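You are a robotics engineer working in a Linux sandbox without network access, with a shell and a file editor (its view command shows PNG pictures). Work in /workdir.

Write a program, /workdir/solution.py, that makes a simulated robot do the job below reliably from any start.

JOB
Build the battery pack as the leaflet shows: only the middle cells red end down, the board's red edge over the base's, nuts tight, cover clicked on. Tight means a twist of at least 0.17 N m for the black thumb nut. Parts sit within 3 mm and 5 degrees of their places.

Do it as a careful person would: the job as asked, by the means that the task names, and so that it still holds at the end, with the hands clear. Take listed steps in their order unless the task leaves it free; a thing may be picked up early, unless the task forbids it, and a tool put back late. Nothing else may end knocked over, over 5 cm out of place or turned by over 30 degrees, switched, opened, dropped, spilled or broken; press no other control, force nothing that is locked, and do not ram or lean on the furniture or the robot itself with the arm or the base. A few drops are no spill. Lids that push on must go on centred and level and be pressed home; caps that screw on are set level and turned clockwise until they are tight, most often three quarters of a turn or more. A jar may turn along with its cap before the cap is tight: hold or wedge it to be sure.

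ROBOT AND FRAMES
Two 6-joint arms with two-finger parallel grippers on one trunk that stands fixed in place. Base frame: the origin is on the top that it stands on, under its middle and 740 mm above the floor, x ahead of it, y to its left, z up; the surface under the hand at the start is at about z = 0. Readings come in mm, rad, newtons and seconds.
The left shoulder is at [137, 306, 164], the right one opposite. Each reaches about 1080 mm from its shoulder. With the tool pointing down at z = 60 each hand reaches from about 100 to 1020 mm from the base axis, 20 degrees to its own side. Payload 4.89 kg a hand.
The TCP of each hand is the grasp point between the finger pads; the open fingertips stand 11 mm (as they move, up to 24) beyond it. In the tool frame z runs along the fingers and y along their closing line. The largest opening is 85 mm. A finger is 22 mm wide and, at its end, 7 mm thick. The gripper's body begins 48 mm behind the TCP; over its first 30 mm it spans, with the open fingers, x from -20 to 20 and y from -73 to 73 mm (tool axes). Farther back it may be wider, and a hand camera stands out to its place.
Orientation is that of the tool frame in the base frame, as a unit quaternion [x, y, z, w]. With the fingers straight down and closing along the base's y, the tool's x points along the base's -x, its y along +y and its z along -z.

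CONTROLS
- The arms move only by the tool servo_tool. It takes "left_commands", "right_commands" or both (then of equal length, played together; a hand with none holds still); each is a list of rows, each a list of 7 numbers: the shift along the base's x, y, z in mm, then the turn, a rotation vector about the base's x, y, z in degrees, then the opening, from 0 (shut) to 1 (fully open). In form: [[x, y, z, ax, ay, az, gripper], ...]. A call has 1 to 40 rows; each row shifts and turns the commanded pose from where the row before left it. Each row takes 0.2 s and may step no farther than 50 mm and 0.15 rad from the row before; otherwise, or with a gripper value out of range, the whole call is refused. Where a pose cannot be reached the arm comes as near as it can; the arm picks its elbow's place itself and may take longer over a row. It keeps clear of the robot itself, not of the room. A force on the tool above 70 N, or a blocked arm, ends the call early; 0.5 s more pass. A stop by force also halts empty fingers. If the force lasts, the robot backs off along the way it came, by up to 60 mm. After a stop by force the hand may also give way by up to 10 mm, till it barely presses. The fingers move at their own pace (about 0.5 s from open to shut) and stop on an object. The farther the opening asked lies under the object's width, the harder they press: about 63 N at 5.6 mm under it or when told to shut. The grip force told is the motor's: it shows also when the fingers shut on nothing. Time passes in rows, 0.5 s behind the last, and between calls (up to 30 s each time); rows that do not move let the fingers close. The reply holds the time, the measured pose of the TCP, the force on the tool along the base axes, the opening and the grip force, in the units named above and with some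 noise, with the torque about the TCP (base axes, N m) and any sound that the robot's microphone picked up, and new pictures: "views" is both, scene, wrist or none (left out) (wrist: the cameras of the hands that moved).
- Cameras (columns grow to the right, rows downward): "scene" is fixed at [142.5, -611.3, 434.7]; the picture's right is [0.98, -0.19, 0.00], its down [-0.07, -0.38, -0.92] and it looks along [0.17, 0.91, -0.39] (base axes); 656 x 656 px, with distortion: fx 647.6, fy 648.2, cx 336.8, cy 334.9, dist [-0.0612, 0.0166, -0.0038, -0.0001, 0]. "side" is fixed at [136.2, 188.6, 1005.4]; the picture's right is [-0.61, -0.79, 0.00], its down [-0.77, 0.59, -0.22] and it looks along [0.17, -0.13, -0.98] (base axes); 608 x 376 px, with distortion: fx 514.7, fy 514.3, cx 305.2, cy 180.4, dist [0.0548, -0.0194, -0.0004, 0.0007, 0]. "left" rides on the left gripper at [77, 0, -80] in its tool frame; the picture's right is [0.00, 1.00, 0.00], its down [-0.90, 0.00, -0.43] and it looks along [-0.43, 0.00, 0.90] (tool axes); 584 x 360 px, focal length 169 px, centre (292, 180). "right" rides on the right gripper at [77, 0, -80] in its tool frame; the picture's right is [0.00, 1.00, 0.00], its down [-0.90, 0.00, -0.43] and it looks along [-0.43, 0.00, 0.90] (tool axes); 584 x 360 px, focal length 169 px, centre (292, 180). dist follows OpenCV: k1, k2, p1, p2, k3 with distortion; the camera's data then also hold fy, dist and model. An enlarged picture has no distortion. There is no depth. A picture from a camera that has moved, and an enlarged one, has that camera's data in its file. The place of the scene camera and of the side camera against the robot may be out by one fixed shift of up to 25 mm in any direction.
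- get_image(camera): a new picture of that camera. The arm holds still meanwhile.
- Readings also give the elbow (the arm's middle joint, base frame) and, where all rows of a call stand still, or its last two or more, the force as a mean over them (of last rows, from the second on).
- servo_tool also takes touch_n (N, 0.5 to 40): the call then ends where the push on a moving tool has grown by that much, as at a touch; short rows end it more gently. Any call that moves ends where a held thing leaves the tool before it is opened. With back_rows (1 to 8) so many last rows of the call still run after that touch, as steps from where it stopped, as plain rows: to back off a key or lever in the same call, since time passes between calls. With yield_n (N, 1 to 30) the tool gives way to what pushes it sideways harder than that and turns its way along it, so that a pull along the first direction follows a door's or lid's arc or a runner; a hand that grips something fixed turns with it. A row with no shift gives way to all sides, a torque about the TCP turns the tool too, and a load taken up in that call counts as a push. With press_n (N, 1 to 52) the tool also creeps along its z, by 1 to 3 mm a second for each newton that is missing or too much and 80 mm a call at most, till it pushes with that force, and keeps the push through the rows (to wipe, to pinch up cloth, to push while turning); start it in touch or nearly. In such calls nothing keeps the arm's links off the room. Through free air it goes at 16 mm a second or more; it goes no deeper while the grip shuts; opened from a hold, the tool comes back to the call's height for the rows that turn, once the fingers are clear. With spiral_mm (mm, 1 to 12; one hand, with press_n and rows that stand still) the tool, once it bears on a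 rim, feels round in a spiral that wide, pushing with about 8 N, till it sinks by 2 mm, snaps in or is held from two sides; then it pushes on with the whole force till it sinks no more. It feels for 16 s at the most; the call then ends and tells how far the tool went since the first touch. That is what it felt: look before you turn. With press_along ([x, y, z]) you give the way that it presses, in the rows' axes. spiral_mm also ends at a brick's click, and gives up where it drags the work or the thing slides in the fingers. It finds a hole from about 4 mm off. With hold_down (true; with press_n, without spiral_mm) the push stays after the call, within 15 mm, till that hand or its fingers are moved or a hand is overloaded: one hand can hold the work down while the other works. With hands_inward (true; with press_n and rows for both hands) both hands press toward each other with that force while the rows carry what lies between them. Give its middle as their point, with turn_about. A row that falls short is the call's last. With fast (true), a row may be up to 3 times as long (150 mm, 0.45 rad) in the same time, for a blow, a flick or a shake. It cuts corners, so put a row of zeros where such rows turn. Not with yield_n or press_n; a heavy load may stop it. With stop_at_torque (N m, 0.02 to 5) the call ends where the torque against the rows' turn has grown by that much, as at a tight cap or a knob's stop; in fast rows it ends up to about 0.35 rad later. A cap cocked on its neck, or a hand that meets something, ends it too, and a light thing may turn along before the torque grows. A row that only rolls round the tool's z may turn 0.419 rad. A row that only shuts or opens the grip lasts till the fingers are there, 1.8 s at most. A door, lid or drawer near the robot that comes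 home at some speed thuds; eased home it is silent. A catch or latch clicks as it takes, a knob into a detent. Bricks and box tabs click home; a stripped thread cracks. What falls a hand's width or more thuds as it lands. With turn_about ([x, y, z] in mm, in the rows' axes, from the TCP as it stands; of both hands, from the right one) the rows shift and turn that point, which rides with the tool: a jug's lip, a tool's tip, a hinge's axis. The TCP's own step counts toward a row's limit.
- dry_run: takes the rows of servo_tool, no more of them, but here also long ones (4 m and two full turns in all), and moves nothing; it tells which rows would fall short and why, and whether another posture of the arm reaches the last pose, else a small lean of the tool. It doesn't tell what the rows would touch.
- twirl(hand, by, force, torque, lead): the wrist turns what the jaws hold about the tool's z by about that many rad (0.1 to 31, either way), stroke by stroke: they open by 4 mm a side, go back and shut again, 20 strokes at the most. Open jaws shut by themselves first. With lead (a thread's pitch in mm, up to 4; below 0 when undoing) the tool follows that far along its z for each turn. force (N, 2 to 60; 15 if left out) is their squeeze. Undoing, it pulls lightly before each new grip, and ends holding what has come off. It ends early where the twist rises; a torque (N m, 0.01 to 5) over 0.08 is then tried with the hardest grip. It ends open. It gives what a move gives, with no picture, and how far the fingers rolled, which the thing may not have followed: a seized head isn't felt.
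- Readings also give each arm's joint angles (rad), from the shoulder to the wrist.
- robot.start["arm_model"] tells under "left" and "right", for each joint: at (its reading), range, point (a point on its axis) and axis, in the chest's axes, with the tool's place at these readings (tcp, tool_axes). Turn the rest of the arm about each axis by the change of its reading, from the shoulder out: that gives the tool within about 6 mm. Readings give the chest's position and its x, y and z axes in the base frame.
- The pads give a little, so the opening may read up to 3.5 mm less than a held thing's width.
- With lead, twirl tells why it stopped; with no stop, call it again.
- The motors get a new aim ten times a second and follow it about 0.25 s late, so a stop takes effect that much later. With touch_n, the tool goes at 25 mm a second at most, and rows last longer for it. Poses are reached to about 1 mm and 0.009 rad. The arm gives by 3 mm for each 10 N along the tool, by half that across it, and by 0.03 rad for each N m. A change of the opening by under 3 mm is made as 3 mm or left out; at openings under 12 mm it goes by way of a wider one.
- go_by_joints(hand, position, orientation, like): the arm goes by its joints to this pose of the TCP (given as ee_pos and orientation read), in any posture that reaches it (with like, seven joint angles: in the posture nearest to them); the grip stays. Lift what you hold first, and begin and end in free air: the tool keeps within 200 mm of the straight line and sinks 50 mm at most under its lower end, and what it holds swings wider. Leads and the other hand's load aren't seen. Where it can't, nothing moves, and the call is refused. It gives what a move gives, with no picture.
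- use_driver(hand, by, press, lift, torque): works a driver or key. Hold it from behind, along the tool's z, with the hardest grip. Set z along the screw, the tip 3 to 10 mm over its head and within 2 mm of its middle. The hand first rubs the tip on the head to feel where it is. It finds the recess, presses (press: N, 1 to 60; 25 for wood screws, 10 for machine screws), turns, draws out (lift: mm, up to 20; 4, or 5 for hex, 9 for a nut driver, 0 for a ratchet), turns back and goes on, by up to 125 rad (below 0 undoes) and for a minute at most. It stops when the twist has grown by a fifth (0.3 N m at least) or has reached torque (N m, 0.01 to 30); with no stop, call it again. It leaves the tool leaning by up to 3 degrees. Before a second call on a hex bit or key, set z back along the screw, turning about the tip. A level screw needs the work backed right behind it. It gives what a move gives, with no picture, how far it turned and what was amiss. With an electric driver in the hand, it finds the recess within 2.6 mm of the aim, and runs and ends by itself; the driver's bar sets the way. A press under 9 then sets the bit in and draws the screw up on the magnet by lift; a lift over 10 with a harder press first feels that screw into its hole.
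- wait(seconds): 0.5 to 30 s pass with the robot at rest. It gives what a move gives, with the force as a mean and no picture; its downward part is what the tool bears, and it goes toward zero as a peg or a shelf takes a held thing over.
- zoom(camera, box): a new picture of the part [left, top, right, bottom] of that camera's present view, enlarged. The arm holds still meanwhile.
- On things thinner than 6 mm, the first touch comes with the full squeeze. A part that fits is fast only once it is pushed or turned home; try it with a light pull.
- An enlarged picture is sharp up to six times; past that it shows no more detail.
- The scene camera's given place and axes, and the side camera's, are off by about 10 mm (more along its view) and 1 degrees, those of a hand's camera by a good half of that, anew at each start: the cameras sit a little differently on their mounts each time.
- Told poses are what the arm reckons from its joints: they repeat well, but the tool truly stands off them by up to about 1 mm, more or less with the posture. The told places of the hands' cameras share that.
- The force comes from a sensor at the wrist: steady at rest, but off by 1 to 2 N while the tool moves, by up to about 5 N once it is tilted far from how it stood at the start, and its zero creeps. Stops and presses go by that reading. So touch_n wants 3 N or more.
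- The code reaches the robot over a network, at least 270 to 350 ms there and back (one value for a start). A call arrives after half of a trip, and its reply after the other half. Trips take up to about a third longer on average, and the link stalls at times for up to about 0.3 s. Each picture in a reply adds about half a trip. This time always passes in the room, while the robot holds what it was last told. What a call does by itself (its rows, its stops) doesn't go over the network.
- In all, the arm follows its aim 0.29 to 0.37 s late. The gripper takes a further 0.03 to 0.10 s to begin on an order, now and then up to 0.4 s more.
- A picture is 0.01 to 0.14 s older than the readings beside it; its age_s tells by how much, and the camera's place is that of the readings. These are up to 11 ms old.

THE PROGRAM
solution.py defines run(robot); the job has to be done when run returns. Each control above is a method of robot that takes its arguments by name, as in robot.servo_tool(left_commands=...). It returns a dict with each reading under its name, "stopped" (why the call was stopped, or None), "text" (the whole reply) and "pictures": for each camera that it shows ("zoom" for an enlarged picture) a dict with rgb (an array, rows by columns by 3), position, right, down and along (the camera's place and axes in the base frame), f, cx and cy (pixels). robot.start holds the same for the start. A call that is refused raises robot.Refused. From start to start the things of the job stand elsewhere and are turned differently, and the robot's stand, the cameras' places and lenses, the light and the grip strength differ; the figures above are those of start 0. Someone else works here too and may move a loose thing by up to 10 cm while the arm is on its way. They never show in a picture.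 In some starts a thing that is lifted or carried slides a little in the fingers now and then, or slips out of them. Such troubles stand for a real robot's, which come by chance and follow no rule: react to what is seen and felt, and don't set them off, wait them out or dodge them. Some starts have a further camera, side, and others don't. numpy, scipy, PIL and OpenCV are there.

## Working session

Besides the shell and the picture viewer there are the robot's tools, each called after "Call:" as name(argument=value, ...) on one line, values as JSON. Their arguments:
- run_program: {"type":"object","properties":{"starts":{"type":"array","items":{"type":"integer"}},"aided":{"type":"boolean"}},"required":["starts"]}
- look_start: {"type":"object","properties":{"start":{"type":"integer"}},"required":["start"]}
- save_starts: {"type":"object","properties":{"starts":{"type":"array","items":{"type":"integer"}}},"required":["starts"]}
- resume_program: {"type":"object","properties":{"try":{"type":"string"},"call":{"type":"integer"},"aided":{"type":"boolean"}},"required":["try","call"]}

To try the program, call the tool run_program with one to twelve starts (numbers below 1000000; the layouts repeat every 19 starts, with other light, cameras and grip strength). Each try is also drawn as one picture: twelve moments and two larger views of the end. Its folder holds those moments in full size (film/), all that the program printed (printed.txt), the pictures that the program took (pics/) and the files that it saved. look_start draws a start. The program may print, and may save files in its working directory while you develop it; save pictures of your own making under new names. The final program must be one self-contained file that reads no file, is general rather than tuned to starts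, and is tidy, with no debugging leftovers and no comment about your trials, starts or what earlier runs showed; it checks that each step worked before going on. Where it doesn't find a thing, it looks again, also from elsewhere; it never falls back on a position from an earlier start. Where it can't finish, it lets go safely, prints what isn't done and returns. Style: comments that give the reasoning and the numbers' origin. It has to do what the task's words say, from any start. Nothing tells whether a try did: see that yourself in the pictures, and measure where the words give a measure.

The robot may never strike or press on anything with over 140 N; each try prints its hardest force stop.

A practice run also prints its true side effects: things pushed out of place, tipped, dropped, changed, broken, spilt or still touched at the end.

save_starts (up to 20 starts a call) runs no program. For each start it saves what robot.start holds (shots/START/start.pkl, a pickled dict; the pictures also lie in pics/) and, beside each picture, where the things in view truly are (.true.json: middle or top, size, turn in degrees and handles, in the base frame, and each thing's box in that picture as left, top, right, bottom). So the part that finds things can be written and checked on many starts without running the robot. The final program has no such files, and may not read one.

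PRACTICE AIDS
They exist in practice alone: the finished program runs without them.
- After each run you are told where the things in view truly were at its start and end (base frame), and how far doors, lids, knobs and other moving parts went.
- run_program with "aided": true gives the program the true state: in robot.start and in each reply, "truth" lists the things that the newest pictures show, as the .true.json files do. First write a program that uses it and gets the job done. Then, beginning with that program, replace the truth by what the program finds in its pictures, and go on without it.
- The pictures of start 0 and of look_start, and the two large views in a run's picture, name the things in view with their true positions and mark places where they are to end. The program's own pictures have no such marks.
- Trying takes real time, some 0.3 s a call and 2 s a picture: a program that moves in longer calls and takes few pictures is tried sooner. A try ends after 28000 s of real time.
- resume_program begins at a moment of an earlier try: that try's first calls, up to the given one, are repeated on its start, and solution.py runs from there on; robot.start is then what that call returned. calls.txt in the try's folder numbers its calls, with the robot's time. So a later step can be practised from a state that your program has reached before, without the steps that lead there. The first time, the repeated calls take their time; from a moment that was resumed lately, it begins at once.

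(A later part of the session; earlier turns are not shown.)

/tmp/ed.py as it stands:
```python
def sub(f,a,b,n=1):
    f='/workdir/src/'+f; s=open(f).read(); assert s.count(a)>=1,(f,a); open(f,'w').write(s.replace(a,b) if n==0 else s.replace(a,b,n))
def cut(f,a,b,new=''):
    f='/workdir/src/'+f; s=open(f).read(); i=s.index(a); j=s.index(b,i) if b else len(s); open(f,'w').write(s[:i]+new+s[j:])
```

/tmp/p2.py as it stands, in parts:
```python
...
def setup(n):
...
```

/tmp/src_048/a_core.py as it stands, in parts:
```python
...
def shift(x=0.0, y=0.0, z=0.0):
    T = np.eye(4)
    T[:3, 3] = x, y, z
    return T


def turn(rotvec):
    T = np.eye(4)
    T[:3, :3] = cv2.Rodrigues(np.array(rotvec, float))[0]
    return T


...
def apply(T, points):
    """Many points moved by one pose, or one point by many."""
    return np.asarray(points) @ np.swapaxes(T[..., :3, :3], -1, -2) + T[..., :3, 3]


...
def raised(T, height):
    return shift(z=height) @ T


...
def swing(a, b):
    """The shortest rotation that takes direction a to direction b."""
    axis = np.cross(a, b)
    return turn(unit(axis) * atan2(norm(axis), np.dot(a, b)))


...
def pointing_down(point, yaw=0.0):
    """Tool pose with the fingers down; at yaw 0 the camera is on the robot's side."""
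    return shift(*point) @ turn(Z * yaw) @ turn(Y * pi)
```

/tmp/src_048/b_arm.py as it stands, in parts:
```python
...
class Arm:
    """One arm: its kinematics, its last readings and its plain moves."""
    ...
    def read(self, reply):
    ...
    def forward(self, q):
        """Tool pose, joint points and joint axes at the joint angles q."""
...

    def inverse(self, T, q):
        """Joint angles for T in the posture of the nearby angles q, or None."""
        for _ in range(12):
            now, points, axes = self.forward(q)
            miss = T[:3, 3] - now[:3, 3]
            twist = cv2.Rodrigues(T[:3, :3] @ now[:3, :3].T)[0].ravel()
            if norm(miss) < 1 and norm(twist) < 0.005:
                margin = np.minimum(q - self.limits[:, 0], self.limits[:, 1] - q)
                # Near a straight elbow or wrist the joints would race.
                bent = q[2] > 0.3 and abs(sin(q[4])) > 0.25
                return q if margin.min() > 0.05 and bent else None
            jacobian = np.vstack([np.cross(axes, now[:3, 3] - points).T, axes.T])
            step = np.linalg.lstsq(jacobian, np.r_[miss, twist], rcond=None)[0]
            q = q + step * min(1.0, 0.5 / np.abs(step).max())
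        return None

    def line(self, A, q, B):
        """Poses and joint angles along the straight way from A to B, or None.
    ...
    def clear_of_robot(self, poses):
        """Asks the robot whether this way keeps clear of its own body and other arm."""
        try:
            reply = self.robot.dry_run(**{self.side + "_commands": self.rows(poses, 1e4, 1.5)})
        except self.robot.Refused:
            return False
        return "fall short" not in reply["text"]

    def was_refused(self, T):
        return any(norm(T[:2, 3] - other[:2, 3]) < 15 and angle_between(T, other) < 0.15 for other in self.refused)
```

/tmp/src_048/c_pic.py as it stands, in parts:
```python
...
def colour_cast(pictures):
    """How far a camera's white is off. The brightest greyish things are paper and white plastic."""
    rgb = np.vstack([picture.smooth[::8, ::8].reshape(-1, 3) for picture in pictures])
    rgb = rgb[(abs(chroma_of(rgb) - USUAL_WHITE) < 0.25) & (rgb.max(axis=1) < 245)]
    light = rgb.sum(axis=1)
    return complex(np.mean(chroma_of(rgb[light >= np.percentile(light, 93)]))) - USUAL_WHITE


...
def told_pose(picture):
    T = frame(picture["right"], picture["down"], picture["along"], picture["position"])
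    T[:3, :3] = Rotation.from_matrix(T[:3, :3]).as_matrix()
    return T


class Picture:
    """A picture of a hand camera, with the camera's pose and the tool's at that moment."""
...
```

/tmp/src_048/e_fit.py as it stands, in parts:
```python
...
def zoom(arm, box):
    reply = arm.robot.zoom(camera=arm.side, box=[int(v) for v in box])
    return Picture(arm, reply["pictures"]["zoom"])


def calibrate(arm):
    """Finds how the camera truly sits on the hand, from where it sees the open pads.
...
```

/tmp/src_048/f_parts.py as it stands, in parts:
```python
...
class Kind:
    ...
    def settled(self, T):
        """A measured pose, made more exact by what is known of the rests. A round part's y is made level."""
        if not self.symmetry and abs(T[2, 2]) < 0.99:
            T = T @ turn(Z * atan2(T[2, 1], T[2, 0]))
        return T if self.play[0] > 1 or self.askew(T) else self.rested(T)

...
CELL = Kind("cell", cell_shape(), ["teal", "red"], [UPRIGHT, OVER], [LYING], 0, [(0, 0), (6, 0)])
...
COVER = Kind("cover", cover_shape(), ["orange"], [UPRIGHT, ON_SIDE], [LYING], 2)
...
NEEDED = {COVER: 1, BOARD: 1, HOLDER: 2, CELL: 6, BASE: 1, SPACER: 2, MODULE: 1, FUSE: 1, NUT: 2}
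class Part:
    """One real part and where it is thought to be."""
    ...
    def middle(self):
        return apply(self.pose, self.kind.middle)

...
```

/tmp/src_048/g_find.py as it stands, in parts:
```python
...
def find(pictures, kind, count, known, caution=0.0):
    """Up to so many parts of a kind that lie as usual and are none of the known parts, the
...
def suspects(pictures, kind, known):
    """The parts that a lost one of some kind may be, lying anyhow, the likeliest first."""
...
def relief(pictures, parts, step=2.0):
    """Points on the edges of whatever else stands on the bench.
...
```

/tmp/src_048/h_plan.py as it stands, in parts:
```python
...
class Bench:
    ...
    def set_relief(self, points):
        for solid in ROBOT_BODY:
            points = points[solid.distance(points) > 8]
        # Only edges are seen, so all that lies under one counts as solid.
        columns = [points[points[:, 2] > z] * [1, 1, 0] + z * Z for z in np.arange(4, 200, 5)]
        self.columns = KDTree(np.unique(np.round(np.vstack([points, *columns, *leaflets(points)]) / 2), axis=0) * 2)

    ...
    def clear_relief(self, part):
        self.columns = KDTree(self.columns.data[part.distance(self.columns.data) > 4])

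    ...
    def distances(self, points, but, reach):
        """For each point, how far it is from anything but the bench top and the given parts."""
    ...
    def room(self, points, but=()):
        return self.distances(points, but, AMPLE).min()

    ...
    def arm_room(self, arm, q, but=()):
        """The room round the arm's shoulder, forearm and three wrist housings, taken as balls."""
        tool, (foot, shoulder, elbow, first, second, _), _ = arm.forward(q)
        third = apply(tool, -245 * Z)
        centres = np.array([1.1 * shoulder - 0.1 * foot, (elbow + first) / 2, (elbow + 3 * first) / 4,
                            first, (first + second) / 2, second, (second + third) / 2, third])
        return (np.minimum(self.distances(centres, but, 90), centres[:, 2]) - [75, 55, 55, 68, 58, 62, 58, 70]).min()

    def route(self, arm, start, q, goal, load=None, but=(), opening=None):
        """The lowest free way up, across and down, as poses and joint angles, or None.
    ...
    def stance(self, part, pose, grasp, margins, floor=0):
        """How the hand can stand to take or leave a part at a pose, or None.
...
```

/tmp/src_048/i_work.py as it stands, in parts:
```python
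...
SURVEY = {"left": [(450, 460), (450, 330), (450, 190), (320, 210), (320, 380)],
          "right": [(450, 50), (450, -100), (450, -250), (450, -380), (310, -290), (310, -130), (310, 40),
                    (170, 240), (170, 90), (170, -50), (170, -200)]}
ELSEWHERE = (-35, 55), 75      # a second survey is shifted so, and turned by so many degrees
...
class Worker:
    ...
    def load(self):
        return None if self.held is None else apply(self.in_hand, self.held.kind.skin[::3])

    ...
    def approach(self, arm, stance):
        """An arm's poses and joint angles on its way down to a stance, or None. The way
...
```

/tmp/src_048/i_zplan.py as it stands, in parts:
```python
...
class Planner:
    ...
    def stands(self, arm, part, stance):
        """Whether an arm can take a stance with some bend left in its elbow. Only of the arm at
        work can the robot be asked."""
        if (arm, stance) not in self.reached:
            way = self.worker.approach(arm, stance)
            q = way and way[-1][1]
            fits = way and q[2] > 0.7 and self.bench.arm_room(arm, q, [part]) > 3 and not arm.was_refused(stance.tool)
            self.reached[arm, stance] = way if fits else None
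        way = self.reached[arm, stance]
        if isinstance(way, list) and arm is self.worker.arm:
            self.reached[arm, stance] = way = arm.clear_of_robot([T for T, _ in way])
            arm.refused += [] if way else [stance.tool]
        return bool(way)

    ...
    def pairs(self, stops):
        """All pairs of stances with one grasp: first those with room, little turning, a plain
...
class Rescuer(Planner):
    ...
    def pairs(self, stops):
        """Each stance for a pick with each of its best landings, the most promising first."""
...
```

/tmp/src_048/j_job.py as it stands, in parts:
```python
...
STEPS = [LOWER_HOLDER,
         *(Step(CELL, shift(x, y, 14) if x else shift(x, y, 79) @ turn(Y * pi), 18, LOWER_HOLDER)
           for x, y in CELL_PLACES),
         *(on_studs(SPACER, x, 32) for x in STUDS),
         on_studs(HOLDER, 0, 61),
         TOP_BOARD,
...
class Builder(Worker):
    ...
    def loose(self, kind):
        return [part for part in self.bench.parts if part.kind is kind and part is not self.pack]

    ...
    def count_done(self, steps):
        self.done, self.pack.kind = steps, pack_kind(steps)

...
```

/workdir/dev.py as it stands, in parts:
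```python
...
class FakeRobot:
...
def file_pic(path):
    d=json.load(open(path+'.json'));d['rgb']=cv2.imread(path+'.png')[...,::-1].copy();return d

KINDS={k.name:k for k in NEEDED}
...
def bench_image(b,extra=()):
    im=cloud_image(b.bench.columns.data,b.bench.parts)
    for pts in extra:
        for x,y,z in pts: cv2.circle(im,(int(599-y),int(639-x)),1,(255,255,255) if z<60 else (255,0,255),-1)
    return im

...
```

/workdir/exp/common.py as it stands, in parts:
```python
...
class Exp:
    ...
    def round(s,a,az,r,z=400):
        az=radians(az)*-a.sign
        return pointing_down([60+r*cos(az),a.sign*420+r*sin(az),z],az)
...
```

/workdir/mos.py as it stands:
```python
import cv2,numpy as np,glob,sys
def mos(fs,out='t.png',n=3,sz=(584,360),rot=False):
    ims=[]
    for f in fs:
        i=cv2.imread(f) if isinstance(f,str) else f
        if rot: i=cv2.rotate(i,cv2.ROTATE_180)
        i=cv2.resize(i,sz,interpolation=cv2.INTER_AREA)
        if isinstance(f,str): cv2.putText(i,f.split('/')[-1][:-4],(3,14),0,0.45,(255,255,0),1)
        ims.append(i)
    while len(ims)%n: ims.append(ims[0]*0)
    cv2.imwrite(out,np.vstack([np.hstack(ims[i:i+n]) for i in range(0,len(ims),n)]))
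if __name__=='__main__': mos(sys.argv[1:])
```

Call:
run_program(starts=[100,101,102,103,104,105,106,107,108,109,110,111])

```text
start 100: the simulator could not run this start; take another

start 101: the program did not end by itself; ended at 143 s after 115 calls; force stops 0; side effects: none; picture: runs/048_start101/film.png
truly, at the start (base frame, mm): battery pack base middle [225.0, 55.0, 44.0], turned 2.0 degrees; cell holder middle [248.0, 303.0, 9.0], turned -105.0 degrees; cell holder middle [340.0, 172.0, 9.0], turned -92.0 degrees; teal cell middle [270.0, -100.0, 38.0], turned 90.0 degrees; teal cell middle [270.0, -58.0, 38.0], turned 160.0 degrees; teal cell middle [84.0, -60.0, 32.0], turned -10.0 degrees; teal cell middle [316.0, -58.0, 38.0], turned -60.0 degrees; teal cell middle [316.0, -142.0, 38.0], turned 10.0 degrees; teal cell middle [316.0, -100.0, 38.0], turned 80.0 degrees; blue spacer middle [153.0, 139.0, 15.0], turned -36.0 degrees; blue spacer middle [328.0, 263.0, 15.0], turned 90.0 degrees; green contact board middle [472.0, -135.0, 7.0], turned -88.0 degrees; black thumb nut middle [424.0, 81.0, 8.0], turned -130.0 degrees; black thumb nut middle [480.0, 96.0, 8.0], turned -99.0 degrees; yellow blade fuse middle [365.0, -36.0, 3.0], turned 4.0 degrees; purple balance module middle [471.0, 144.0, 7.0], turned 146.0 degrees
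truly, at the end (base frame, mm): battery pack base middle [225.0, 55.0, 44.0], turned 2.0 degrees; cell holder middle [248.0, 303.0, 9.0], turned -105.0 degrees; cell holder middle [340.0, 172.0, 9.0], turned -92.0 degrees; teal cell middle [270.0, -100.0, 38.0], turned 90.0 degrees; teal cell middle [270.0, -58.0, 38.0], turned 160.0 degrees; teal cell middle [84.0, -60.0, 32.0], turned -10.0 degrees; teal cell middle [316.0, -58.0, 38.0], turned -60.0 degrees; teal cell middle [316.0, -142.0, 38.0], turned 10.0 degrees; teal cell middle [316.0, -100.0, 38.0], turned 80.0 degrees; blue spacer middle [153.0, 139.0, 15.0], turned -36.0 degrees; blue spacer middle [328.0, 263.0, 15.0], turned 90.0 degrees; green contact board middle [472.0, -135.0, 7.0], turned -88.0 degrees; black thumb nut middle [424.0, 81.0, 8.0], turned -130.0 degrees; black thumb nut middle [480.0, 96.0, 8.0], turned -99.0 degrees; yellow blade fuse middle [365.0, -36.0, 3.0], turned 4.0 degrees; purple balance module middle [471.0, 144.0, 7.0], turned 146.0 degrees

start 102: the program ran to its end; ended at 1890 s after 1010 calls; force stops 0; side effects: none; picture: runs/048_start102/film.png
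truly, at the start (base frame, mm): battery pack base middle [141.0, 26.0, 44.0], turned -141.0 degrees; cell holder middle [189.0, 277.0, 9.0], turned 175.0 degrees; cell holder middle [277.0, 168.0, 9.0], turned 90.0 degrees; teal cell middle [234.0, -178.0, 38.0], turned 94.0 degrees; teal cell middle [231.0, -136.0, 38.0], turned 164.0 degrees; teal cell middle [237.0, -220.0, 38.0], turned -126.0 degrees; teal cell middle [261.0, -45.0, 32.0], turned 98.0 degrees; teal cell middle [283.0, -216.0, 38.0], turned 14.0 degrees; teal cell middle [280.0, -174.0, 38.0], turned 84.0 degrees; blue spacer middle [123.0, -106.0, 15.0], turned -23.0 degrees; blue spacer middle [268.0, -8.0, 15.0], turned 149.0 degrees; green contact board middle [419.0, -90.0, 14.0], turned 105.0 degrees; black thumb nut middle [339.0, 84.0, 8.0], turned 94.0 degrees; black thumb nut middle [400.0, 97.0, 8.0], turned 175.0 degrees; yellow blade fuse middle [409.0, -264.0, 3.0], turned -101.0 degrees; purple balance module middle [167.0, -214.0, 7.0], turned 88.0 degrees
truly, at the end (base frame, mm): battery pack base middle [177.0, 35.0, 44.0], turned -145.0 degrees; cell holder middle [176.0, 35.0, 23.0], turned -145.0 degrees; cell holder middle [176.0, 35.0, 70.0], turned 35.0 degrees; teal cell middle [167.0, 7.0, 46.0], turned 77.0 degrees; teal cell middle [167.0, 49.0, 46.0], turned 147.0 degrees; teal cell middle [147.0, 35.0, 46.0], turned -138.0 degrees; teal cell middle [206.0, 34.0, 46.0], turned 115.0 degrees; teal cell middle [187.0, 20.0, 46.0], turned 19.0 degrees; teal cell middle [186.0, 63.0, 46.0], turned 79.0 degrees; blue spacer middle [215.0, 62.0, 46.0], turned -29.0 degrees; blue spacer middle [138.0, 9.0, 46.0], turned 161.0 degrees; green contact board middle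 [176.0, 35.0, 86.0], turned -145.0 degrees; black thumb nut middle [215.0, 62.0, 89.0], turned 42.0 degrees; black thumb nut middle [138.0, 8.0, 89.0], turned 116.0 degrees; yellow blade fuse middle [163.0, 26.0, 95.0], turned 35.0 degrees; purple balance module middle [189.0, 44.0, 99.0], turned 35.0 degrees
Trouble: no way to the module.
Trouble: no way to the module.
Trouble: no way to the module.
Trouble: no way to the module.
Trouble: no way to the module.
Trouble: no way to the module.
Trouble: no way to the module.
Trouble: no way to the module.
Trouble: no way to the module.
Trouble: no way to the module.
Stopped: too many troubles in a row. Not done: module, cover.
The hand could not be cleared: the right hand can't rise.

start 103: the program ran to its end; ended at 1077 s after 695 calls; force stops 0; side effects: none; picture: runs/048_start103/film.png
truly, at the start (base frame, mm): battery pack base middle [205.0, 2.0, 44.0], turned -177.0 degrees; cell holder middle [291.0, 170.0, 9.0], turned -90.0 degrees; cell holder middle [378.0, 113.0, 9.0], turned 98.0 degrees; teal cell middle [270.0, -200.0, 38.0], turned 90.0 degrees; teal cell middle [270.0, -158.0, 38.0], turned 160.0 degrees; teal cell middle [265.0, -290.0, 32.0], turned 160.0 degrees; teal cell middle [334.0, -26.0, 32.0], turned 180.0 degrees; teal cell middle [316.0, -242.0, 38.0], turned 10.0 degrees; teal cell middle [316.0, -200.0, 38.0], turned 80.0 degrees; blue spacer middle [121.0, 139.0, 15.0], turned -143.0 degrees; blue spacer middle [306.0, 52.0, 15.0], turned -99.0 degrees; green contact board middle [426.0, -186.0, 17.0], turned 10.0 degrees; black thumb nut middle [433.0, 15.0, 8.0], turned -111.0 degrees; black thumb nut middle [376.0, -26.0, 8.0], turned 91.0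 degrees; yellow blade fuse middle [478.0, -315.0, 3.0], turned 92.0 degrees; purple balance module middle [118.0, -72.0, 7.0], turned 65.0 degrees
truly, at the end (base frame, mm): battery pack base middle [206.0, 2.0, 44.0], turned -177.0 degrees; cell holder middle [206.0, 1.0, 23.0], turned -176.0 degrees; cell holder middle [378.0, 113.0, 9.0], turned 98.0 degrees; teal cell middle [270.0, -200.0, 38.0], turned 90.0 degrees; teal cell middle [90.0, -320.0, 9.0], turned -134.0 degrees; teal cell middle [229.0, 21.0, 46.0], turned 150.0 degrees; teal cell middle [334.0, -26.0, 32.0], turned 180.0 degrees; teal cell middle [205.0, 19.0, 46.0], turned -41.0 degrees; teal cell middle [231.0, -14.0, 46.0], turned 94.0 degrees; blue spacer middle [121.0, 139.0, 15.0], turned -143.0 degrees; blue spacer middle [306.0, 52.0, 15.0], turned -99.0 degrees; green contact board middle [426.0, -186.0, 17.0], turned 10.0 degrees; black thumb nut middle [433.0, 15.0, 8.0], turned -111.0 degrees; black thumb nut middle [376.0, -26.0, 8.0], turned 91.0 degrees; yellow blade fuse middle [478.0, -315.0, 3.0], turned 92.0 degrees; purple balance module middle [118.0, -72.0, 7.0], turned 65.0 degrees
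Trouble: the right arm did not get through: stopped in row 6 (right hand): the held thing left the tool; the commanded pose is now the measured one.
the holder has slipped out
Trouble: the right arm did not get through: stopped in row 6 (right hand): the held thing left the tool; the commanded pose is now the measured one.
the cell has slipped out
Trouble: the cell is out of reach as it seems to lie.
Trouble: the cell is out of reach as it seems to lie.
Trouble: the cell is out of reach as it seems to lie.
Trouble: the cell is out of reach as it seems to lie.
Trouble: the cell is out of reach as it seems to lie.
Trouble: the cell is out of reach as it seems to lie.
Trouble: the cell is out of reach as it seems to lie.
Trouble: the cell is out of reach as it seems to lie.
Trouble: the cell is out of reach as it seems to lie.
Stopped: too many troubles in a row. Not done: cell, cell, cell, spacer, spacer, holder, board, nut, nut, fuse, module, cover.

start 104: the program ran to its end; ended at 1933 s after 1080 calls; force stops 0; side effects: none; picture: runs/048_start104/film.png
truly, at the start (base frame, mm): battery pack base middle [216.0, 135.0, 44.0], turned 102.0 degrees; cell holder middle [54.0, 175.0, 9.0], turned 33.0 degrees; cell holder middle [262.0, 313.0, 9.0], turned 75.0 degrees; teal cell middle [293.0, -102.0, 38.0], turned 88.0 degrees; teal cell middle [295.0, -60.0, 38.0], turned 158.0 degrees; teal cell middle [171.0, -190.0, 32.0], turned -11.0 degrees; teal cell middle [341.0, -61.0, 38.0], turned -62.0 degrees; teal cell middle [337.0, -145.0, 38.0], turned 8.0 degrees; teal cell middle [339.0, -103.0, 38.0], turned 78.0 degrees; blue spacer middle [369.0, -206.0, 15.0], turned -177.0 degrees; blue spacer middle [200.0, -37.0,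 15.0], turned -21.0 degrees; green contact board middle [433.0, -97.0, 21.0], turned -101.0 degrees; black thumb nut middle [362.0, 202.0, 8.0], turned -72.0 degrees; black thumb nut middle [347.0, 104.0, 8.0], turned 126.0 degrees; yellow blade fuse middle [233.0, -132.0, 3.0], turned 156.0 degrees; purple balance module middle [149.0, -50.0, 7.0], turned -38.0 degrees
truly, at the end (base frame, mm): battery pack base middle [232.0, 142.0, 44.0], turned 124.0 degrees; cell holder middle [232.0, 142.0, 23.0], turned 124.0 degrees; cell holder middle [232.0, 143.0, 70.0], turned 123.0 degrees; teal cell middle [233.0, 172.0, 46.0], turned 100.0 degrees; teal cell middle [246.0, 152.0, 46.0], turned 157.0 degrees; teal cell middle [260.0, 133.0, 46.0], turned 23.0 degrees; teal cell middle [204.0, 153.0, 46.0], turned -28.0 degrees; teal cell middle [217.0, 133.0, 46.0], turned 33.0 degrees; teal cell middle [231.0, 113.0, 46.0], turned 153.0 degrees; blue spacer middle [207.0, 182.0, 46.0], turned -168.0 degrees; blue spacer middle [258.0, 103.0, 46.0], turned -11.0 degrees; green contact board middle [232.0, 143.0, 86.0], turned 123.0 degrees; black thumb nut middle [206.0, 182.0, 89.0], turned -110.0 degrees; black thumb nut middle [258.0, 103.0, 89.0], turned 87.0 degrees; yellow blade fuse middle [223.0, 156.0, 95.0], turned -57.0 degrees; purple balance module middle [241.0, 129.0, 96.0], turned -57.0 degrees
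Trouble: the right arm did not get through: stopped in row 6 (right hand): the held thing left the tool; the commanded pose is now the measured one.
the holder has slipped out
Trouble: the fingers met something by the nut.
The pack is built.

start 105: the simulator could not run this start; take another

start 106: the simulator could not run this start; take another

start 107: the simulator could not run this start; take another

start 108: the simulator could not run this start; take another

start 109: the simulator could not run this start; take another

start 110: the simulator could not run this start; take another

start 111: the simulator could not run this start; take another
```

```bash
cd /workdir; dmesg 2>/dev/null | grep -i -E "oom|killed" | tail -5; free -m; cat /sys/fs/cgroup/memory.events 2>/dev/null; ls runs | grep 048; ls runs/048_start102 runs/048_start101; cat runs/048_start101/printed.txt | tail -3; tail -3 runs/048_start101/calls.txt | cut -c1-200; tail -75 runs/048_start102/calls.txt | cut -c1-200 | head -50; ps aux --sort=-rss | head -5 | cut -c1-150
```

```text
               total        used        free      shared  buff/cache   available
Mem:            3984         351        3254          13         620        3632
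Swap:              0           0           0
048_start100
048_start101
048_start102
048_start103
048_start104
048_start105
048_start106
048_start107
048_start108
048_start109
048_start110
048_start111
runs/048_start101:
calls.txt
film
film.png
pics
printed.txt
solution.py

runs/048_start102:
calls.txt
film
film.png
pics
printed.txt
solution.py
113 140.0 s dry_run
114 142.2 s servo_tool
115 142.6 s zoom
936 1734.8 s servo_tool
937 1736.3 s servo_tool
938 1738.2 s servo_tool
939 1740.6 s servo_tool
940 1741.3 s dry_run
941 1748.4 s servo_tool
942 1748.9 s zoom
943 1750.9 s servo_tool
944 1752.6 s servo_tool
945 1756.5 s servo_tool
946 1759.8 s servo_tool
947 1761.4 s servo_tool
948 1764.1 s servo_tool
949 1764.6 s zoom
950 1766.2 s dry_run
951 1766.8 s dry_run
952 1768.5 s servo_tool
953 1769.0 s dry_run
954 1769.6 s dry_run
955 1773.0 s servo_tool
956 1773.5 s zoom
957 1776.6 s servo_tool
958 1778.3 s servo_tool
959 1778.8 s zoom
960 1782.3 s servo_tool
961 1784.6 s servo_tool
962 1786.0 s servo_tool
963 1787.9 s servo_tool
964 1790.2 s servo_tool
965 1790.8 s dry_run
966 1799.9 s servo_tool
967 1805.2 s servo_tool
968 1805.7 s zoom
969 1807.8 s dry_run
970 1810.5 s servo_tool
971 1811.1 s zoom
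972 1813.2 s servo_tool
973 1814.9 s servo_tool
974 1816.6 s servo_tool
975 1818.5 s servo_tool
976 1821.2 s servo_tool
977 1823.2 s servo_tool
978 1823.8 s zoom
979 1825.9 s servo_tool
980 1828.7 s servo_tool
981 1829.2 s zoom
982 1832.9 s servo_tool
983 1835.9 s servo_tool
984 1836.4 s zoom
985 1840.1 s servo_tool
USER       PID %CPU %MEM    VSZ   RSS TTY      STAT START   TIME COMMAND
root         1  0.5  0.3  66360 14120 ?        S<Ll Jan03   5:11 /process_api --firecracker-init --addr 0.0.0.0:2024 --max-ws-buffer-size 32768 --bloc
agent     2902  0.0  0.1   7112  4228 ?        R    00:01   0:00 ps aux --sort=-rss
agent     2904  0.0  0.0   7696  3388 ?        S    00:01   0:00 cut -c1-150
```

View /workdir/runs/048_start102/film.png

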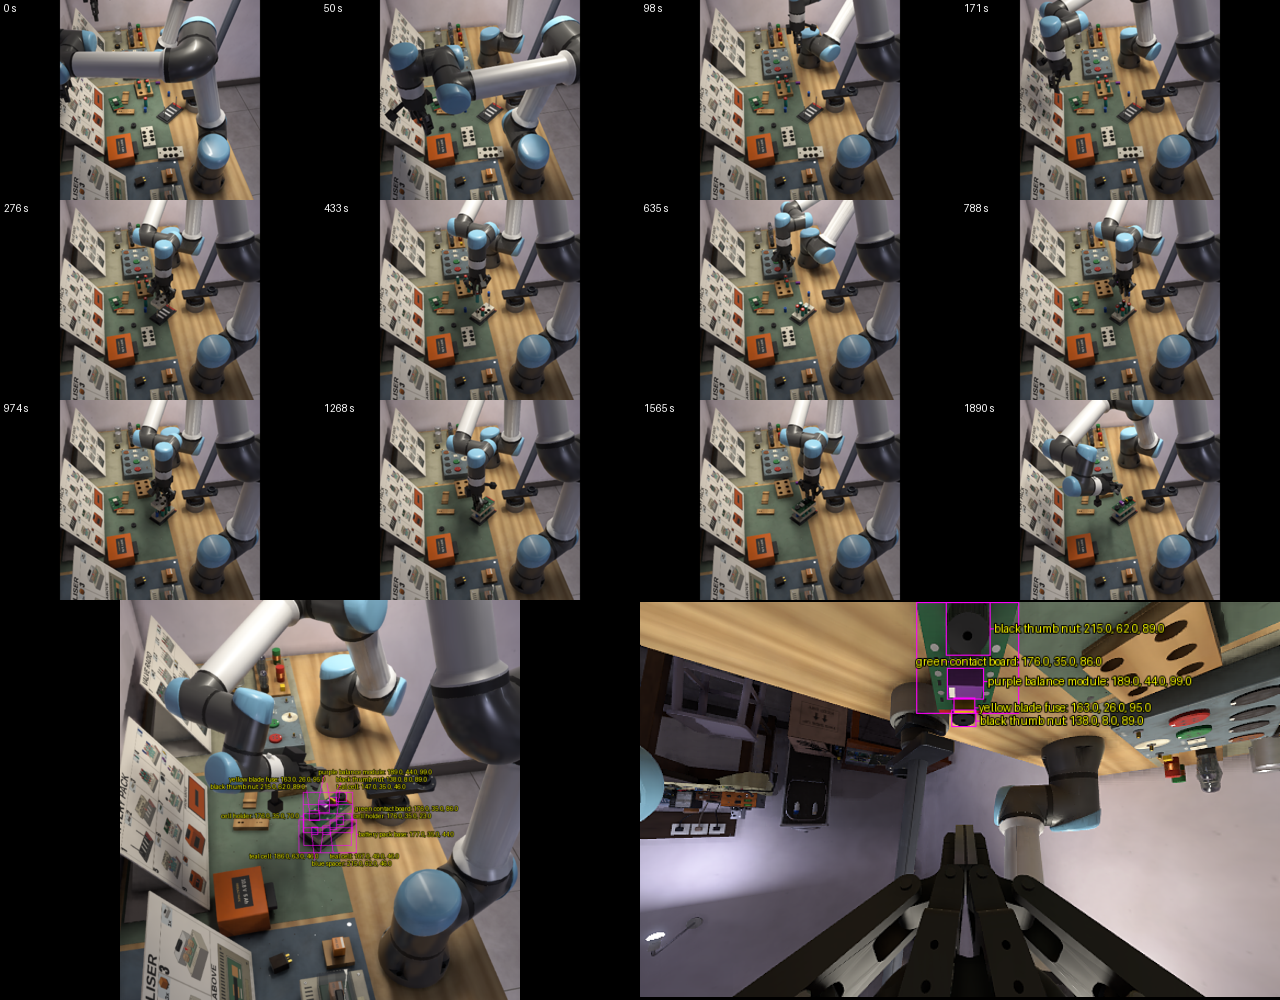

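```bash
cd /workdir && export OMP_NUM_THREADS=1; for n in 100 105 106 107 108 109 110 111; do echo -n "$n: $(ls runs/048_start$n | tr '\n' ' ') $(ls runs/048_start$n/pics 2>/dev/null | wc -l); "; done; echo; ls runs/048_start102/pics | tail -24 | tr '\n' ' '; cat > /tmp/a.py <<'EOF'
exec(open('/tmp/p2.py').read())
b=setup(26);a=b.arms[0]
fs=sorted(glob.glob('/workdir/runs/048_start102/pics/*zoom*.json'))[-14:]
for f in fs[:7]:
    T=told_pose(json.load(open(f)))@inv(a.told_mount)
    hub=b.hub(a);w=a.line(hub,a.inverse(hub,a.q_model),T)
    print(f[-14:],T[:3,3],T[:3,2],T[:3,0],w and w[-1][1],w and b.bench.arm_room(a,w[-1][1]))
EOF
python - < /tmp/a.py
```

```text
100: pics printed.txt solution.py  82; 105: pics printed.txt solution.py  82; 106: pics printed.txt solution.py  82; 107: pics printed.txt solution.py  82; 108: pics printed.txt solution.py  82; 109: pics printed.txt solution.py  82; 110: pics printed.txt solution.py  82; 111: pics printed.txt solution.py  82; 
816_zoom.json 816_zoom.png 819_zoom.json 819_zoom.png 820_zoom.json 820_zoom.png 932_zoom.json 932_zoom.png 939_zoom.json 939_zoom.png 942_zoom.json 942_zoom.png 950_zoom.json 950_zoom.png 953_zoom.json 953_zoom.png 965_zoom.json 965_zoom.png 968_zoom.json 968_zoom.png 986_zoom.json 986_zoom.png 996_zoom.json 996_zoom.png /804_zoom.json [399.17  95.97  87.76] [ 0. -0. -1.] [-0.86 -0.5  -0.  ] [0.77 0.43 1.73 2.17 1.57 0.24] 10.693610156469475
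/808_zoom.json [399.65  96.64  41.97] [ 0. -0. -1.] [-0.86 -0.51 -0.  ] [0.77 0.5  1.77 2.27 1.57 0.24] 10.69369775352368
/816_zoom.json [139.95   8.55 149.24] [-0.   -0.01 -1.  ] [-0.81 -0.58  0.  ] [ 1.08 -0.05  2.15  2.09  1.57  0.45] 10.760305363021445
/819_zoom.json [139.47   9.49 148.77] [ 0.02 -0.   -1.  ] [-0.81 -0.58 -0.01] [ 1.08 -0.05  2.15  2.11  1.59  0.46] 10.762424451619239
/820_zoom.json [139.48   9.49 148.77] [ 0.02 -0.   -1.  ] [-0.81 -0.58 -0.01] [ 1.08 -0.05  2.15  2.11  1.59  0.46] 10.762423219225866
/932_zoom.json [139.36   7.72 168.91] [ 0.01  0.01 -1.  ] [-0.7  -0.72 -0.01] [ 1.08 -0.09  2.13  2.05  1.57  0.27] 10.76044447909186
/939_zoom.json [ 411.96 -245.35   79.02] [-0.12 -0.81 -0.57] [-0.08 -0.56  0.82] [ 0.52  0.39  1.96  1.62  2.27 -0.63] 10.642947178964334
```

```bash
cd /workdir && export OMP_NUM_THREADS=1; cat > /tmp/a.py <<'EOF'
exec(open('/tmp/p2.py').read())
b=setup(26);a=b.arms[0]
fs=sorted(glob.glob('/workdir/runs/048_start102/pics/*zoom*.json'),key=lambda f:int(f.split('/')[-1].split('_')[0]))[-14:]
hub=b.hub(a);q0=a.inverse(hub,a.q_model)
for f in fs[:8]:
    T=told_pose(json.load(open(f)))@inv(a.told_mount)
    w=a.line(hub,q0,T)
    print(f[-14:],T[:3,3],T[:3,2],T[:3,0],w and w[-1][1],w and b.bench.arm_room(a,w[-1][1]))
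b.pack.pose=shift(177,35,0)@turn(Z*radians(-145));b.count_done(STEPS[:15]);b.bench.parts=[b.pack]+b.loose(COVER)
a.pose,a.q=T,w[-1][1];a.opening=0
for yaw in (-55,125):
    G=pointing_down([189,44,165],radians(yaw));r=b.bench.route(a,a.pose,a.q,G);print(yaw,r and len(r))
for h in (0,30,60,100): 
    l=a.line(a.pose,a.q,raised(a.pose,h));print(h,l and (l[-1][1],b.bench.arm_room(a,l[-1][1])))
tool,P,_=a.forward(a.q);print(P,apply(tool,-245*Z))
print(b.bench.distances(np.r_[P,[apply(tool,-245*Z)]],[],200))
EOF
python - < /tmp/a.py
```

```text
1027_zoom.json [149.88 212.21  42.68] [ 0.01  0.57 -0.82] [0.   0.82 0.57] [1.12 0.52 2.12 3.21 1.32 2.77] 10.770861134175874
1036_zoom.json [206.78  55.86 257.63] [-0.67 -0.47 -0.58] [ 0.48  0.33 -0.82] [ 0.88  0.5   1.22  0.78  1.35 -2.98] 10.718027717191518
1039_zoom.json [207.96  55.41 148.33] [-0.67 -0.47 -0.57] [ 0.47  0.32 -0.82] [ 0.88  0.58  1.39  1.03  1.35 -2.98] 10.717576224332475
1046_zoom.json [209.14  56.24 110.43] [-0.71 -0.49 -0.52] [ 0.42  0.3  -0.86] None None
1049_zoom.json [207.41  54.37 162.92] [-0.71 -0.49 -0.52] [ 0.42  0.3  -0.86] None None
1053_zoom.json [207.4   54.5  199.93] [-0.71 -0.49 -0.52] [ 0.42  0.3  -0.86] None None
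1056_zoom.json [207.6   54.67 202.79] [-0.71 -0.49 -0.52] [ 0.42  0.3  -0.86] None None
1059_zoom.json [207.62  54.56 205.91] [-0.71 -0.49 -0.52] [ 0.42  0.3  -0.86] None NoneTraceback (most recent call last):
  File "<stdin>", line 10, in <module>
TypeError: 'NoneType' object is not subscriptable
```

```bash
cd /workdir && export OMP_NUM_THREADS=1; cat > /tmp/a.py <<'EOF'
exec(open('/tmp/p2.py').read())
b=setup(26);a=b.arms[0];print(a.limits.T)
P=lambda n:told_pose(json.load(open(f'/workdir/runs/048_start102/pics/{n}_zoom.json')))@inv(a.told_mount)
hub=b.hub(a);q0=a.inverse(hub,a.q_model)
q=a.line(hub,q0,P(1039))[-1][1]
b.pack.pose=shift(177,35,0)@turn(Z*radians(-145));b.count_done(STEPS[:15]);b.bench.parts=[b.pack]+b.loose(COVER)
for n in (1039,1049,1059):
  for q6 in (0,2*pi):
    T=P(n);a.pose,a.q=T,a.inverse(T,q+[0,0,0,0,0,q6]);a.opening=0;print(n,a.q)
    if a.q is None: continue
    for yaw in (-55,125):
        G=pointing_down([189,44,165],radians(yaw));r=b.bench.route(a,a.pose,a.q,G);print(yaw,r and len(r),end=';')
    for h in (0,30,60,100): 
        l=a.line(a.pose,a.q,raised(a.pose,h));print(h,l and (l[-1][1],b.bench.arm_room(a,l[-1][1])))
EOF
python - < /tmp/a.py
```

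```text
[[-2.97 -1.66  0.03 -1.15 -2.97 -3.05]
 [ 2.97  1.95  2.86  4.76  2.97  3.05]]
1039 [ 0.88  0.58  1.39  1.03  1.35 -2.98]
-55 14;125 8;0 (array([ 0.88,  0.58,  1.39,  1.03,  1.35, -2.98]), np.float64(10.717576224332475))
30 (array([ 0.88,  0.55,  1.35,  0.96,  1.35, -2.98]), np.float64(10.717573818145269))
60 (array([ 0.88,  0.53,  1.3 ,  0.89,  1.35, -2.98]), np.float64(10.717573818117671))
100 (array([ 0.88,  0.51,  1.23,  0.8 ,  1.35, -2.98]), np.float64(10.717573818117842))
1039 None
1049 None
1049 None
1059 None
1059 None
```

```bash
cd /workdir && export OMP_NUM_THREADS=1; python - <<'EOF'
exec(open('/tmp/ed.py').read())
sub('b_arm.py','''    def inverse(self, T, q):
        """Joint angles for T in the posture of the nearby angles q, or None."""
''','''    def leeway(self, q):
        """How far the joints are from their ends, less 0.05, and from a nearly straight elbow
        or wrist, where they would race."""
        return min(*(q - self.limits[:, 0] - 0.05), *(self.limits[:, 1] - q - 0.05), q[2] - 0.3, abs(sin(q[4])) - 0.25)

    def inverse(self, T, q):
        """Joint angles for T in the posture of the nearby angles q, or None. From a posture
        with no leeway left, others that are hardly worse have to lead out."""
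        least = np.clip(self.leeway(q) - 0.02, -0.07, 0)
''')
cut('b_arm.py','''                margin = np.minimum(q''','''            jacobian =''','''                return q if self.leeway(q) > least else None
''')
sub('i_zplan.py','''"""Whether an arm can take a stance with some bend left in its elbow. Only of the arm at
        work can the robot be asked."""''','''"""Whether an arm can take a stance, with some bend left in its elbow and leeway for
        corrections. Only of the arm at work can the robot be asked."""''')
sub('i_zplan.py','''            fits = way and q[2] > 0.7 and self.bench.arm_room(arm, q, [part]) > 3 and not arm.was_refused(stance.tool)
            self.reached[arm, stance] = way if fits else None
''','''            fits = way and q[2] > 0.7 and arm.leeway(q) > 0.07 and self.bench.arm_room(arm, q, [part]) > 3
            self.reached[arm, stance] = way if fits and not arm.was_refused(stance.tool) else None
''')
EOF
awk '{print $4}' runs/048_start103/calls.txt | tail -100 | uniq -c | awk '{printf "%s %s, ",$1,$2}' | cut -c1-900; echo; ls runs/048_start103/pics/*.png | sed 's/.*\///' | sort -n | tail -11 | tr '\n' ' '; python - <<'EOF'
import cv2,glob,numpy as np
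fs=sorted(glob.glob('/workdir/runs/048_start103/pics/*zoom*.png'),key=lambda f:int(f.split('/')[-1].split('_')[0]))[-8:]
ims=[cv2.resize(cv2.imread(f),(320,197)) for f in fs]
f=cv2.imread('/workdir/runs/048_start103/film.png')[600:]
cv2.imwrite('/tmp/v1.png',np.vstack([np.hstack(ims[:4]),np.hstack(ims[4:]),f]))
EOF
```

```text
1 zoom, 1 dry_run, 1 servo_tool, 1 zoom, 1 dry_run, 1 servo_tool, 1 zoom, 1 dry_run, 1 servo_tool, 1 zoom, 1 dry_run, 1 servo_tool, 1 zoom, 5 dry_run, 3 servo_tool, 4 dry_run, 1 servo_tool, 1 zoom, 1 dry_run, 1 servo_tool, 1 zoom, 1 dry_run, 1 servo_tool, 1 zoom, 1 dry_run, 1 servo_tool, 1 zoom, 1 dry_run, 1 servo_tool, 1 zoom, 1 dry_run, 1 servo_tool, 1 zoom, 1 dry_run, 1 servo_tool, 1 zoom, 1 dry_run, 1 servo_tool, 1 zoom, 1 dry_run, 1 servo_tool, 1 zoom, 5 dry_run, 3 servo_tool, 4 dry_run, 1 servo_tool, 1 zoom, 1 dry_run, 1 servo_tool, 1 zoom, 1 dry_run, 1 servo_tool, 1 zoom, 1 dry_run, 1 servo_tool, 1 zoom, 1 dry_run, 1 servo_tool, 1 zoom, 1 dry_run, 1 servo_tool, 1 zoom, 1 dry_run, 1 servo_tool, 1 zoom, 1 dry_run, 1 servo_tool, 1 zoom, 1 dry_run, 1 servo_tool, 1 zoom, 5 dry_run, 3 servo_tool, 1 dry_run, 2 servo_tool, 

699_zoom.png 703_zoom.png 717_zoom.png 720_zoom.png 723_zoom.png 726_zoom.png 729_zoom.png 732_zoom.png 735_zoom.png 739_zoom.png 742_zoom.png 
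```

View /tmp/v1.png

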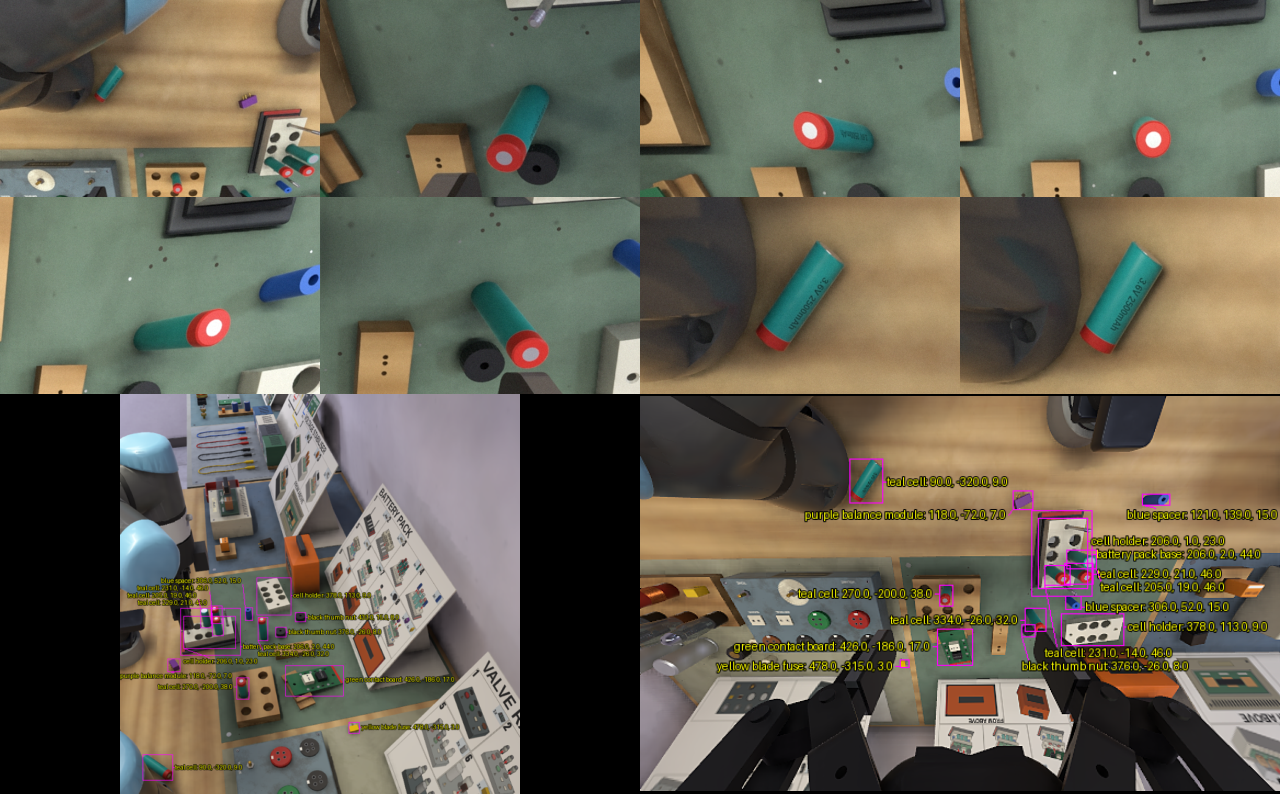

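```bash
cd /workdir && export OMP_NUM_THREADS=1; cat >> dev.py <<'EOF'

def run_pics(run):
    fs=sorted(glob.glob(f'/workdir/runs/{run}/pics/*zoom.json'),key=lambda f:int(f.split('/')[-1].split('_')[0]))
    return [f[:-5] for f in fs]
def replay(run):
    """arms (calibrated), and the surveys' pictures, from a run's pics folder"""
    import os
    if not os.path.exists('/tmp/start19.pkl'): pickle.dump(pickle.load(open(glob.glob('/workdir/runs/01[12]_start19/data.pkl')[0],'rb'))['start'],open('/tmp/start19.pkl','wb'))
    start=pickle.load(open('/tmp/start19.pkl','rb'));fs=run_pics(run);r=FakeRobot(start);r.zoom=lambda **k:dict(pictures=dict(zoom=file_pic(fs.pop(0))))
    arms=[Arm(r,'right'),Arm(r,'left')]
    for a in arms: a.pose=told_pose(file_pic(fs[0]))@inv(a.told_mount);calibrate(a)
    pics=[];f0=None
    for f in fs:
        d=file_pic(f);T=told_pose(d)@inv(arms[0].told_mount)
        if abs(T[2,3]-270)>4: break
        f0=f0 or d['f'];left=any(norm(T[:2,3]-np.array(p)-o)<8 for p in SURVEY['left'] for o in ((0,0),ELSEWHERE[0])) 
        pics.append(Picture(arms[int(left)],d));pics[-1].second=not any(norm(T[:2,3]-np.array(p))<8 for s in SURVEY.values() for p in s)
    for a in arms: a.cast=colour_cast([p for p in pics if p.arm is a])
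    return arms,pics
EOF
cat > /tmp/a.py <<'EOF'
import resource,time
exec(open('dev.py').read())
rss=lambda:resource.getrusage(0).ru_maxrss//1024
print(rss());arms,pics=replay('048_start103');print(len(pics),sum(p.second for p in pics),rss());t=time.time()
parts=[]
for K,c in NEEDED.items(): parts+=find([p for p in pics if not p.second],K,c,parts)
print([(p.kind.name,p.middle.round().tolist()) for p in parts if p.kind is CELL],len(parts),rss(),time.time()-t)
cl=relief([p for p in pics if not p.second],parts);print(rss(),len(cl),time.time()-t)
pickle.dump((cl,[(p.kind.name,p.pose) for p in parts]),open('/tmp/st103.pkl','wb'))
EOF
python -c "exec(open('dev.py').read());replay('048_start101')"; python - < /tmp/a.py
```

```text
99
31 0 201
[('cell', [333.0, -27.0, 32.0]), ('cell', [269.0, -200.0, 38.0]), ('cell', [315.0, -201.0, 38.0]), ('cell', [264.0, -291.0, 32.0]), ('cell', [316.0, -242.0, 38.0]), ('cell', [269.0, -158.0, 38.0])] 17 322 14.818631887435913
550 16878 22.712860107421875
```

```bash
cd /workdir && export OMP_NUM_THREADS=1; tail -48 runs/048_start103/calls.txt | awk '{printf "%s:%s ",$2,substr($4,1,1)}'; echo; cat > /tmp/a.py <<'EOF'
exec(open('dev.py').read())
arms,pics=replay('048_start103');fs=run_pics('048_start103')
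for f in fs[37:85]:
    T=told_pose(file_pic(f))@inv(arms[0].told_mount);print(f.split('/')[-1][:-5],T[:3,3].round().astype(int).tolist(),end=' ')
cl,kn=pickle.load(open('/tmp/st103.pkl','rb'));kn=[Part(KINDS[k],T) for k,T in kn]
w=[Picture(arms[0],file_pic(f)) for f in fs[-12:-7]];print([p.f for p in w])
print([(p.middle) for p in find(w,CELL,1,kn,.1)])
print([(p.middle,p.pose[:3,2]) for p in suspects(w,CELL,kn)])
EOF
python - < /tmp/a.py
```

```text
998.6:d 999.1:d 999.6:d 1000.5:d 1004.7:s 1008.0:s 1009.6:s 1010.2:d 1010.7:d 1011.1:d 1013.6:d 1016.2:s 1016.7:z 1017.4:d 1019.4:s 1019.9:z 1021.2:d 1024.6:s 1025.1:z 1025.8:d 1028.8:s 1029.3:z 1030.0:d 1032.7:s 1033.1:z 1033.8:d 1036.5:s 1036.9:z 1037.7:d 1040.7:s 1041.2:z 1053.3:d 1056.0:s 1056.5:z 1057.2:d 1059.4:s 1059.9:z 1060.6:d 1061.1:d 1061.6:d 1062.1:d 1063.0:d 1067.7:s 1071.3:s 1072.9:s 1073.4:d 1075.2:s 1076.9:s 
185 [291, 189, 79] 189 [290, 190, 36] 201 [320, 169, 221] 204 [250, 80, 220] 207 [390, 79, 221] 211 [390, 258, 220] 214 [251, 258, 220] 217 [222, 288, 220] 221 [402, 326, 221] 224 [362, 178, 221] 227 [402, 28, 220] 231 [222, 68, 220] 240 [293, 197, 79] 243 [293, 197, 36] 252 [321, 9, 133] 256 [225, 3, 133] 268 [227, 3, 94] 276 [263, -290, 130] 279 [265, -290, 92] 288 [229, 22, 180] 291 [229, 22, 181] 301 [228, 21, 146] 309 [316, -200, 136] 312 [316, -199, 99] 321 [231, -14, 181] 324 [230, -14, 181] 335 [231, -14, 145] 343 [316, -241, 136] 348 [317, -241, 99] 356 [205, 21, 182] 360 [205, 22, 182] 373 [205, 22, 145] 380 [268, -157, 136] 383 [270, -158, 98] 394 [300, -157, 221] 397 [229, -247, 221] 400 [370, -248, 221] 404 [369, -68, 221] 407 [230, -68, 220] 410 [169, -134, 220] 413 [205, -94, 221] 417 [169, -244, 220] 423 [169, -211, 221] 426 [200, -172, 221] 440 [190, -230, 221] 444 [170, -230, 220] 447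 [249, 68, 220] 450 [429, 108, 221] [1009.4, 810.8, 743.7, 271.0, 271.0]
[]
[(array([  89.27, -320.17,   10.57]), array([ 0.71, -0.7 , -0.02])), (array([207.1 ,  25.52,  40.34]), array([-0.02, -0.02, -1.  ])), (array([231.24,  26.18,  42.92]), array([-0.01, -0.02,  1.  ])), (array([233.72,  -9.5 ,  43.29]), array([-0.01, -0.04,  1.  ]))]
```

```bash
cd /workdir && export OMP_NUM_THREADS=1; cat > /tmp/a.py <<'EOF'
exec(open('/tmp/p2.py').read())
b=setup(27);cl,kn=pickle.load(open('/tmp/st103.pkl','rb'));kn=[Part(KINDS[k],T) for k,T in kn if k!='cell'];b.bench.set_relief(cl)
T=CELL.settled(shift(90,-320,9)@swing(Z,np.array([.7,-.7,0]))@shift(z=-32.5));part=Part(CELL,T);part.doubted=True;b.bench.parts=kn+[part];b.bench.clear_relief(part)
print(b.bench.room(part.skin,[part]))
cv2.imwrite('/tmp/v1.png',bench_image(b)[100:,400:])
for P in (Rescuer,Raker):
    pl=P(b,b.bench,[part],None);pr=pl.pairs(1);picks=list({id(p[1]):p[1] for p in pr}.values());print(P.__name__,len(pr),len(picks))
    for pick in picks[:14]:
        out=[]
        for a in b.arms:
            w=b.approach(a,pick);out.append(w and (round(a.leeway(w[-1][1]),2),round(b.bench.arm_room(a,w[-1][1],[part])),a.clear_of_robot([T for T,_ in w])))
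        print(pick.tool[:3,2],pick.tool[:3,0],out)
EOF
python - < /tmp/a.py | sed 's/np.float64//g'
```

```text
-1.1807764299446717
Rescuer 0 0
Raker 0 0
```

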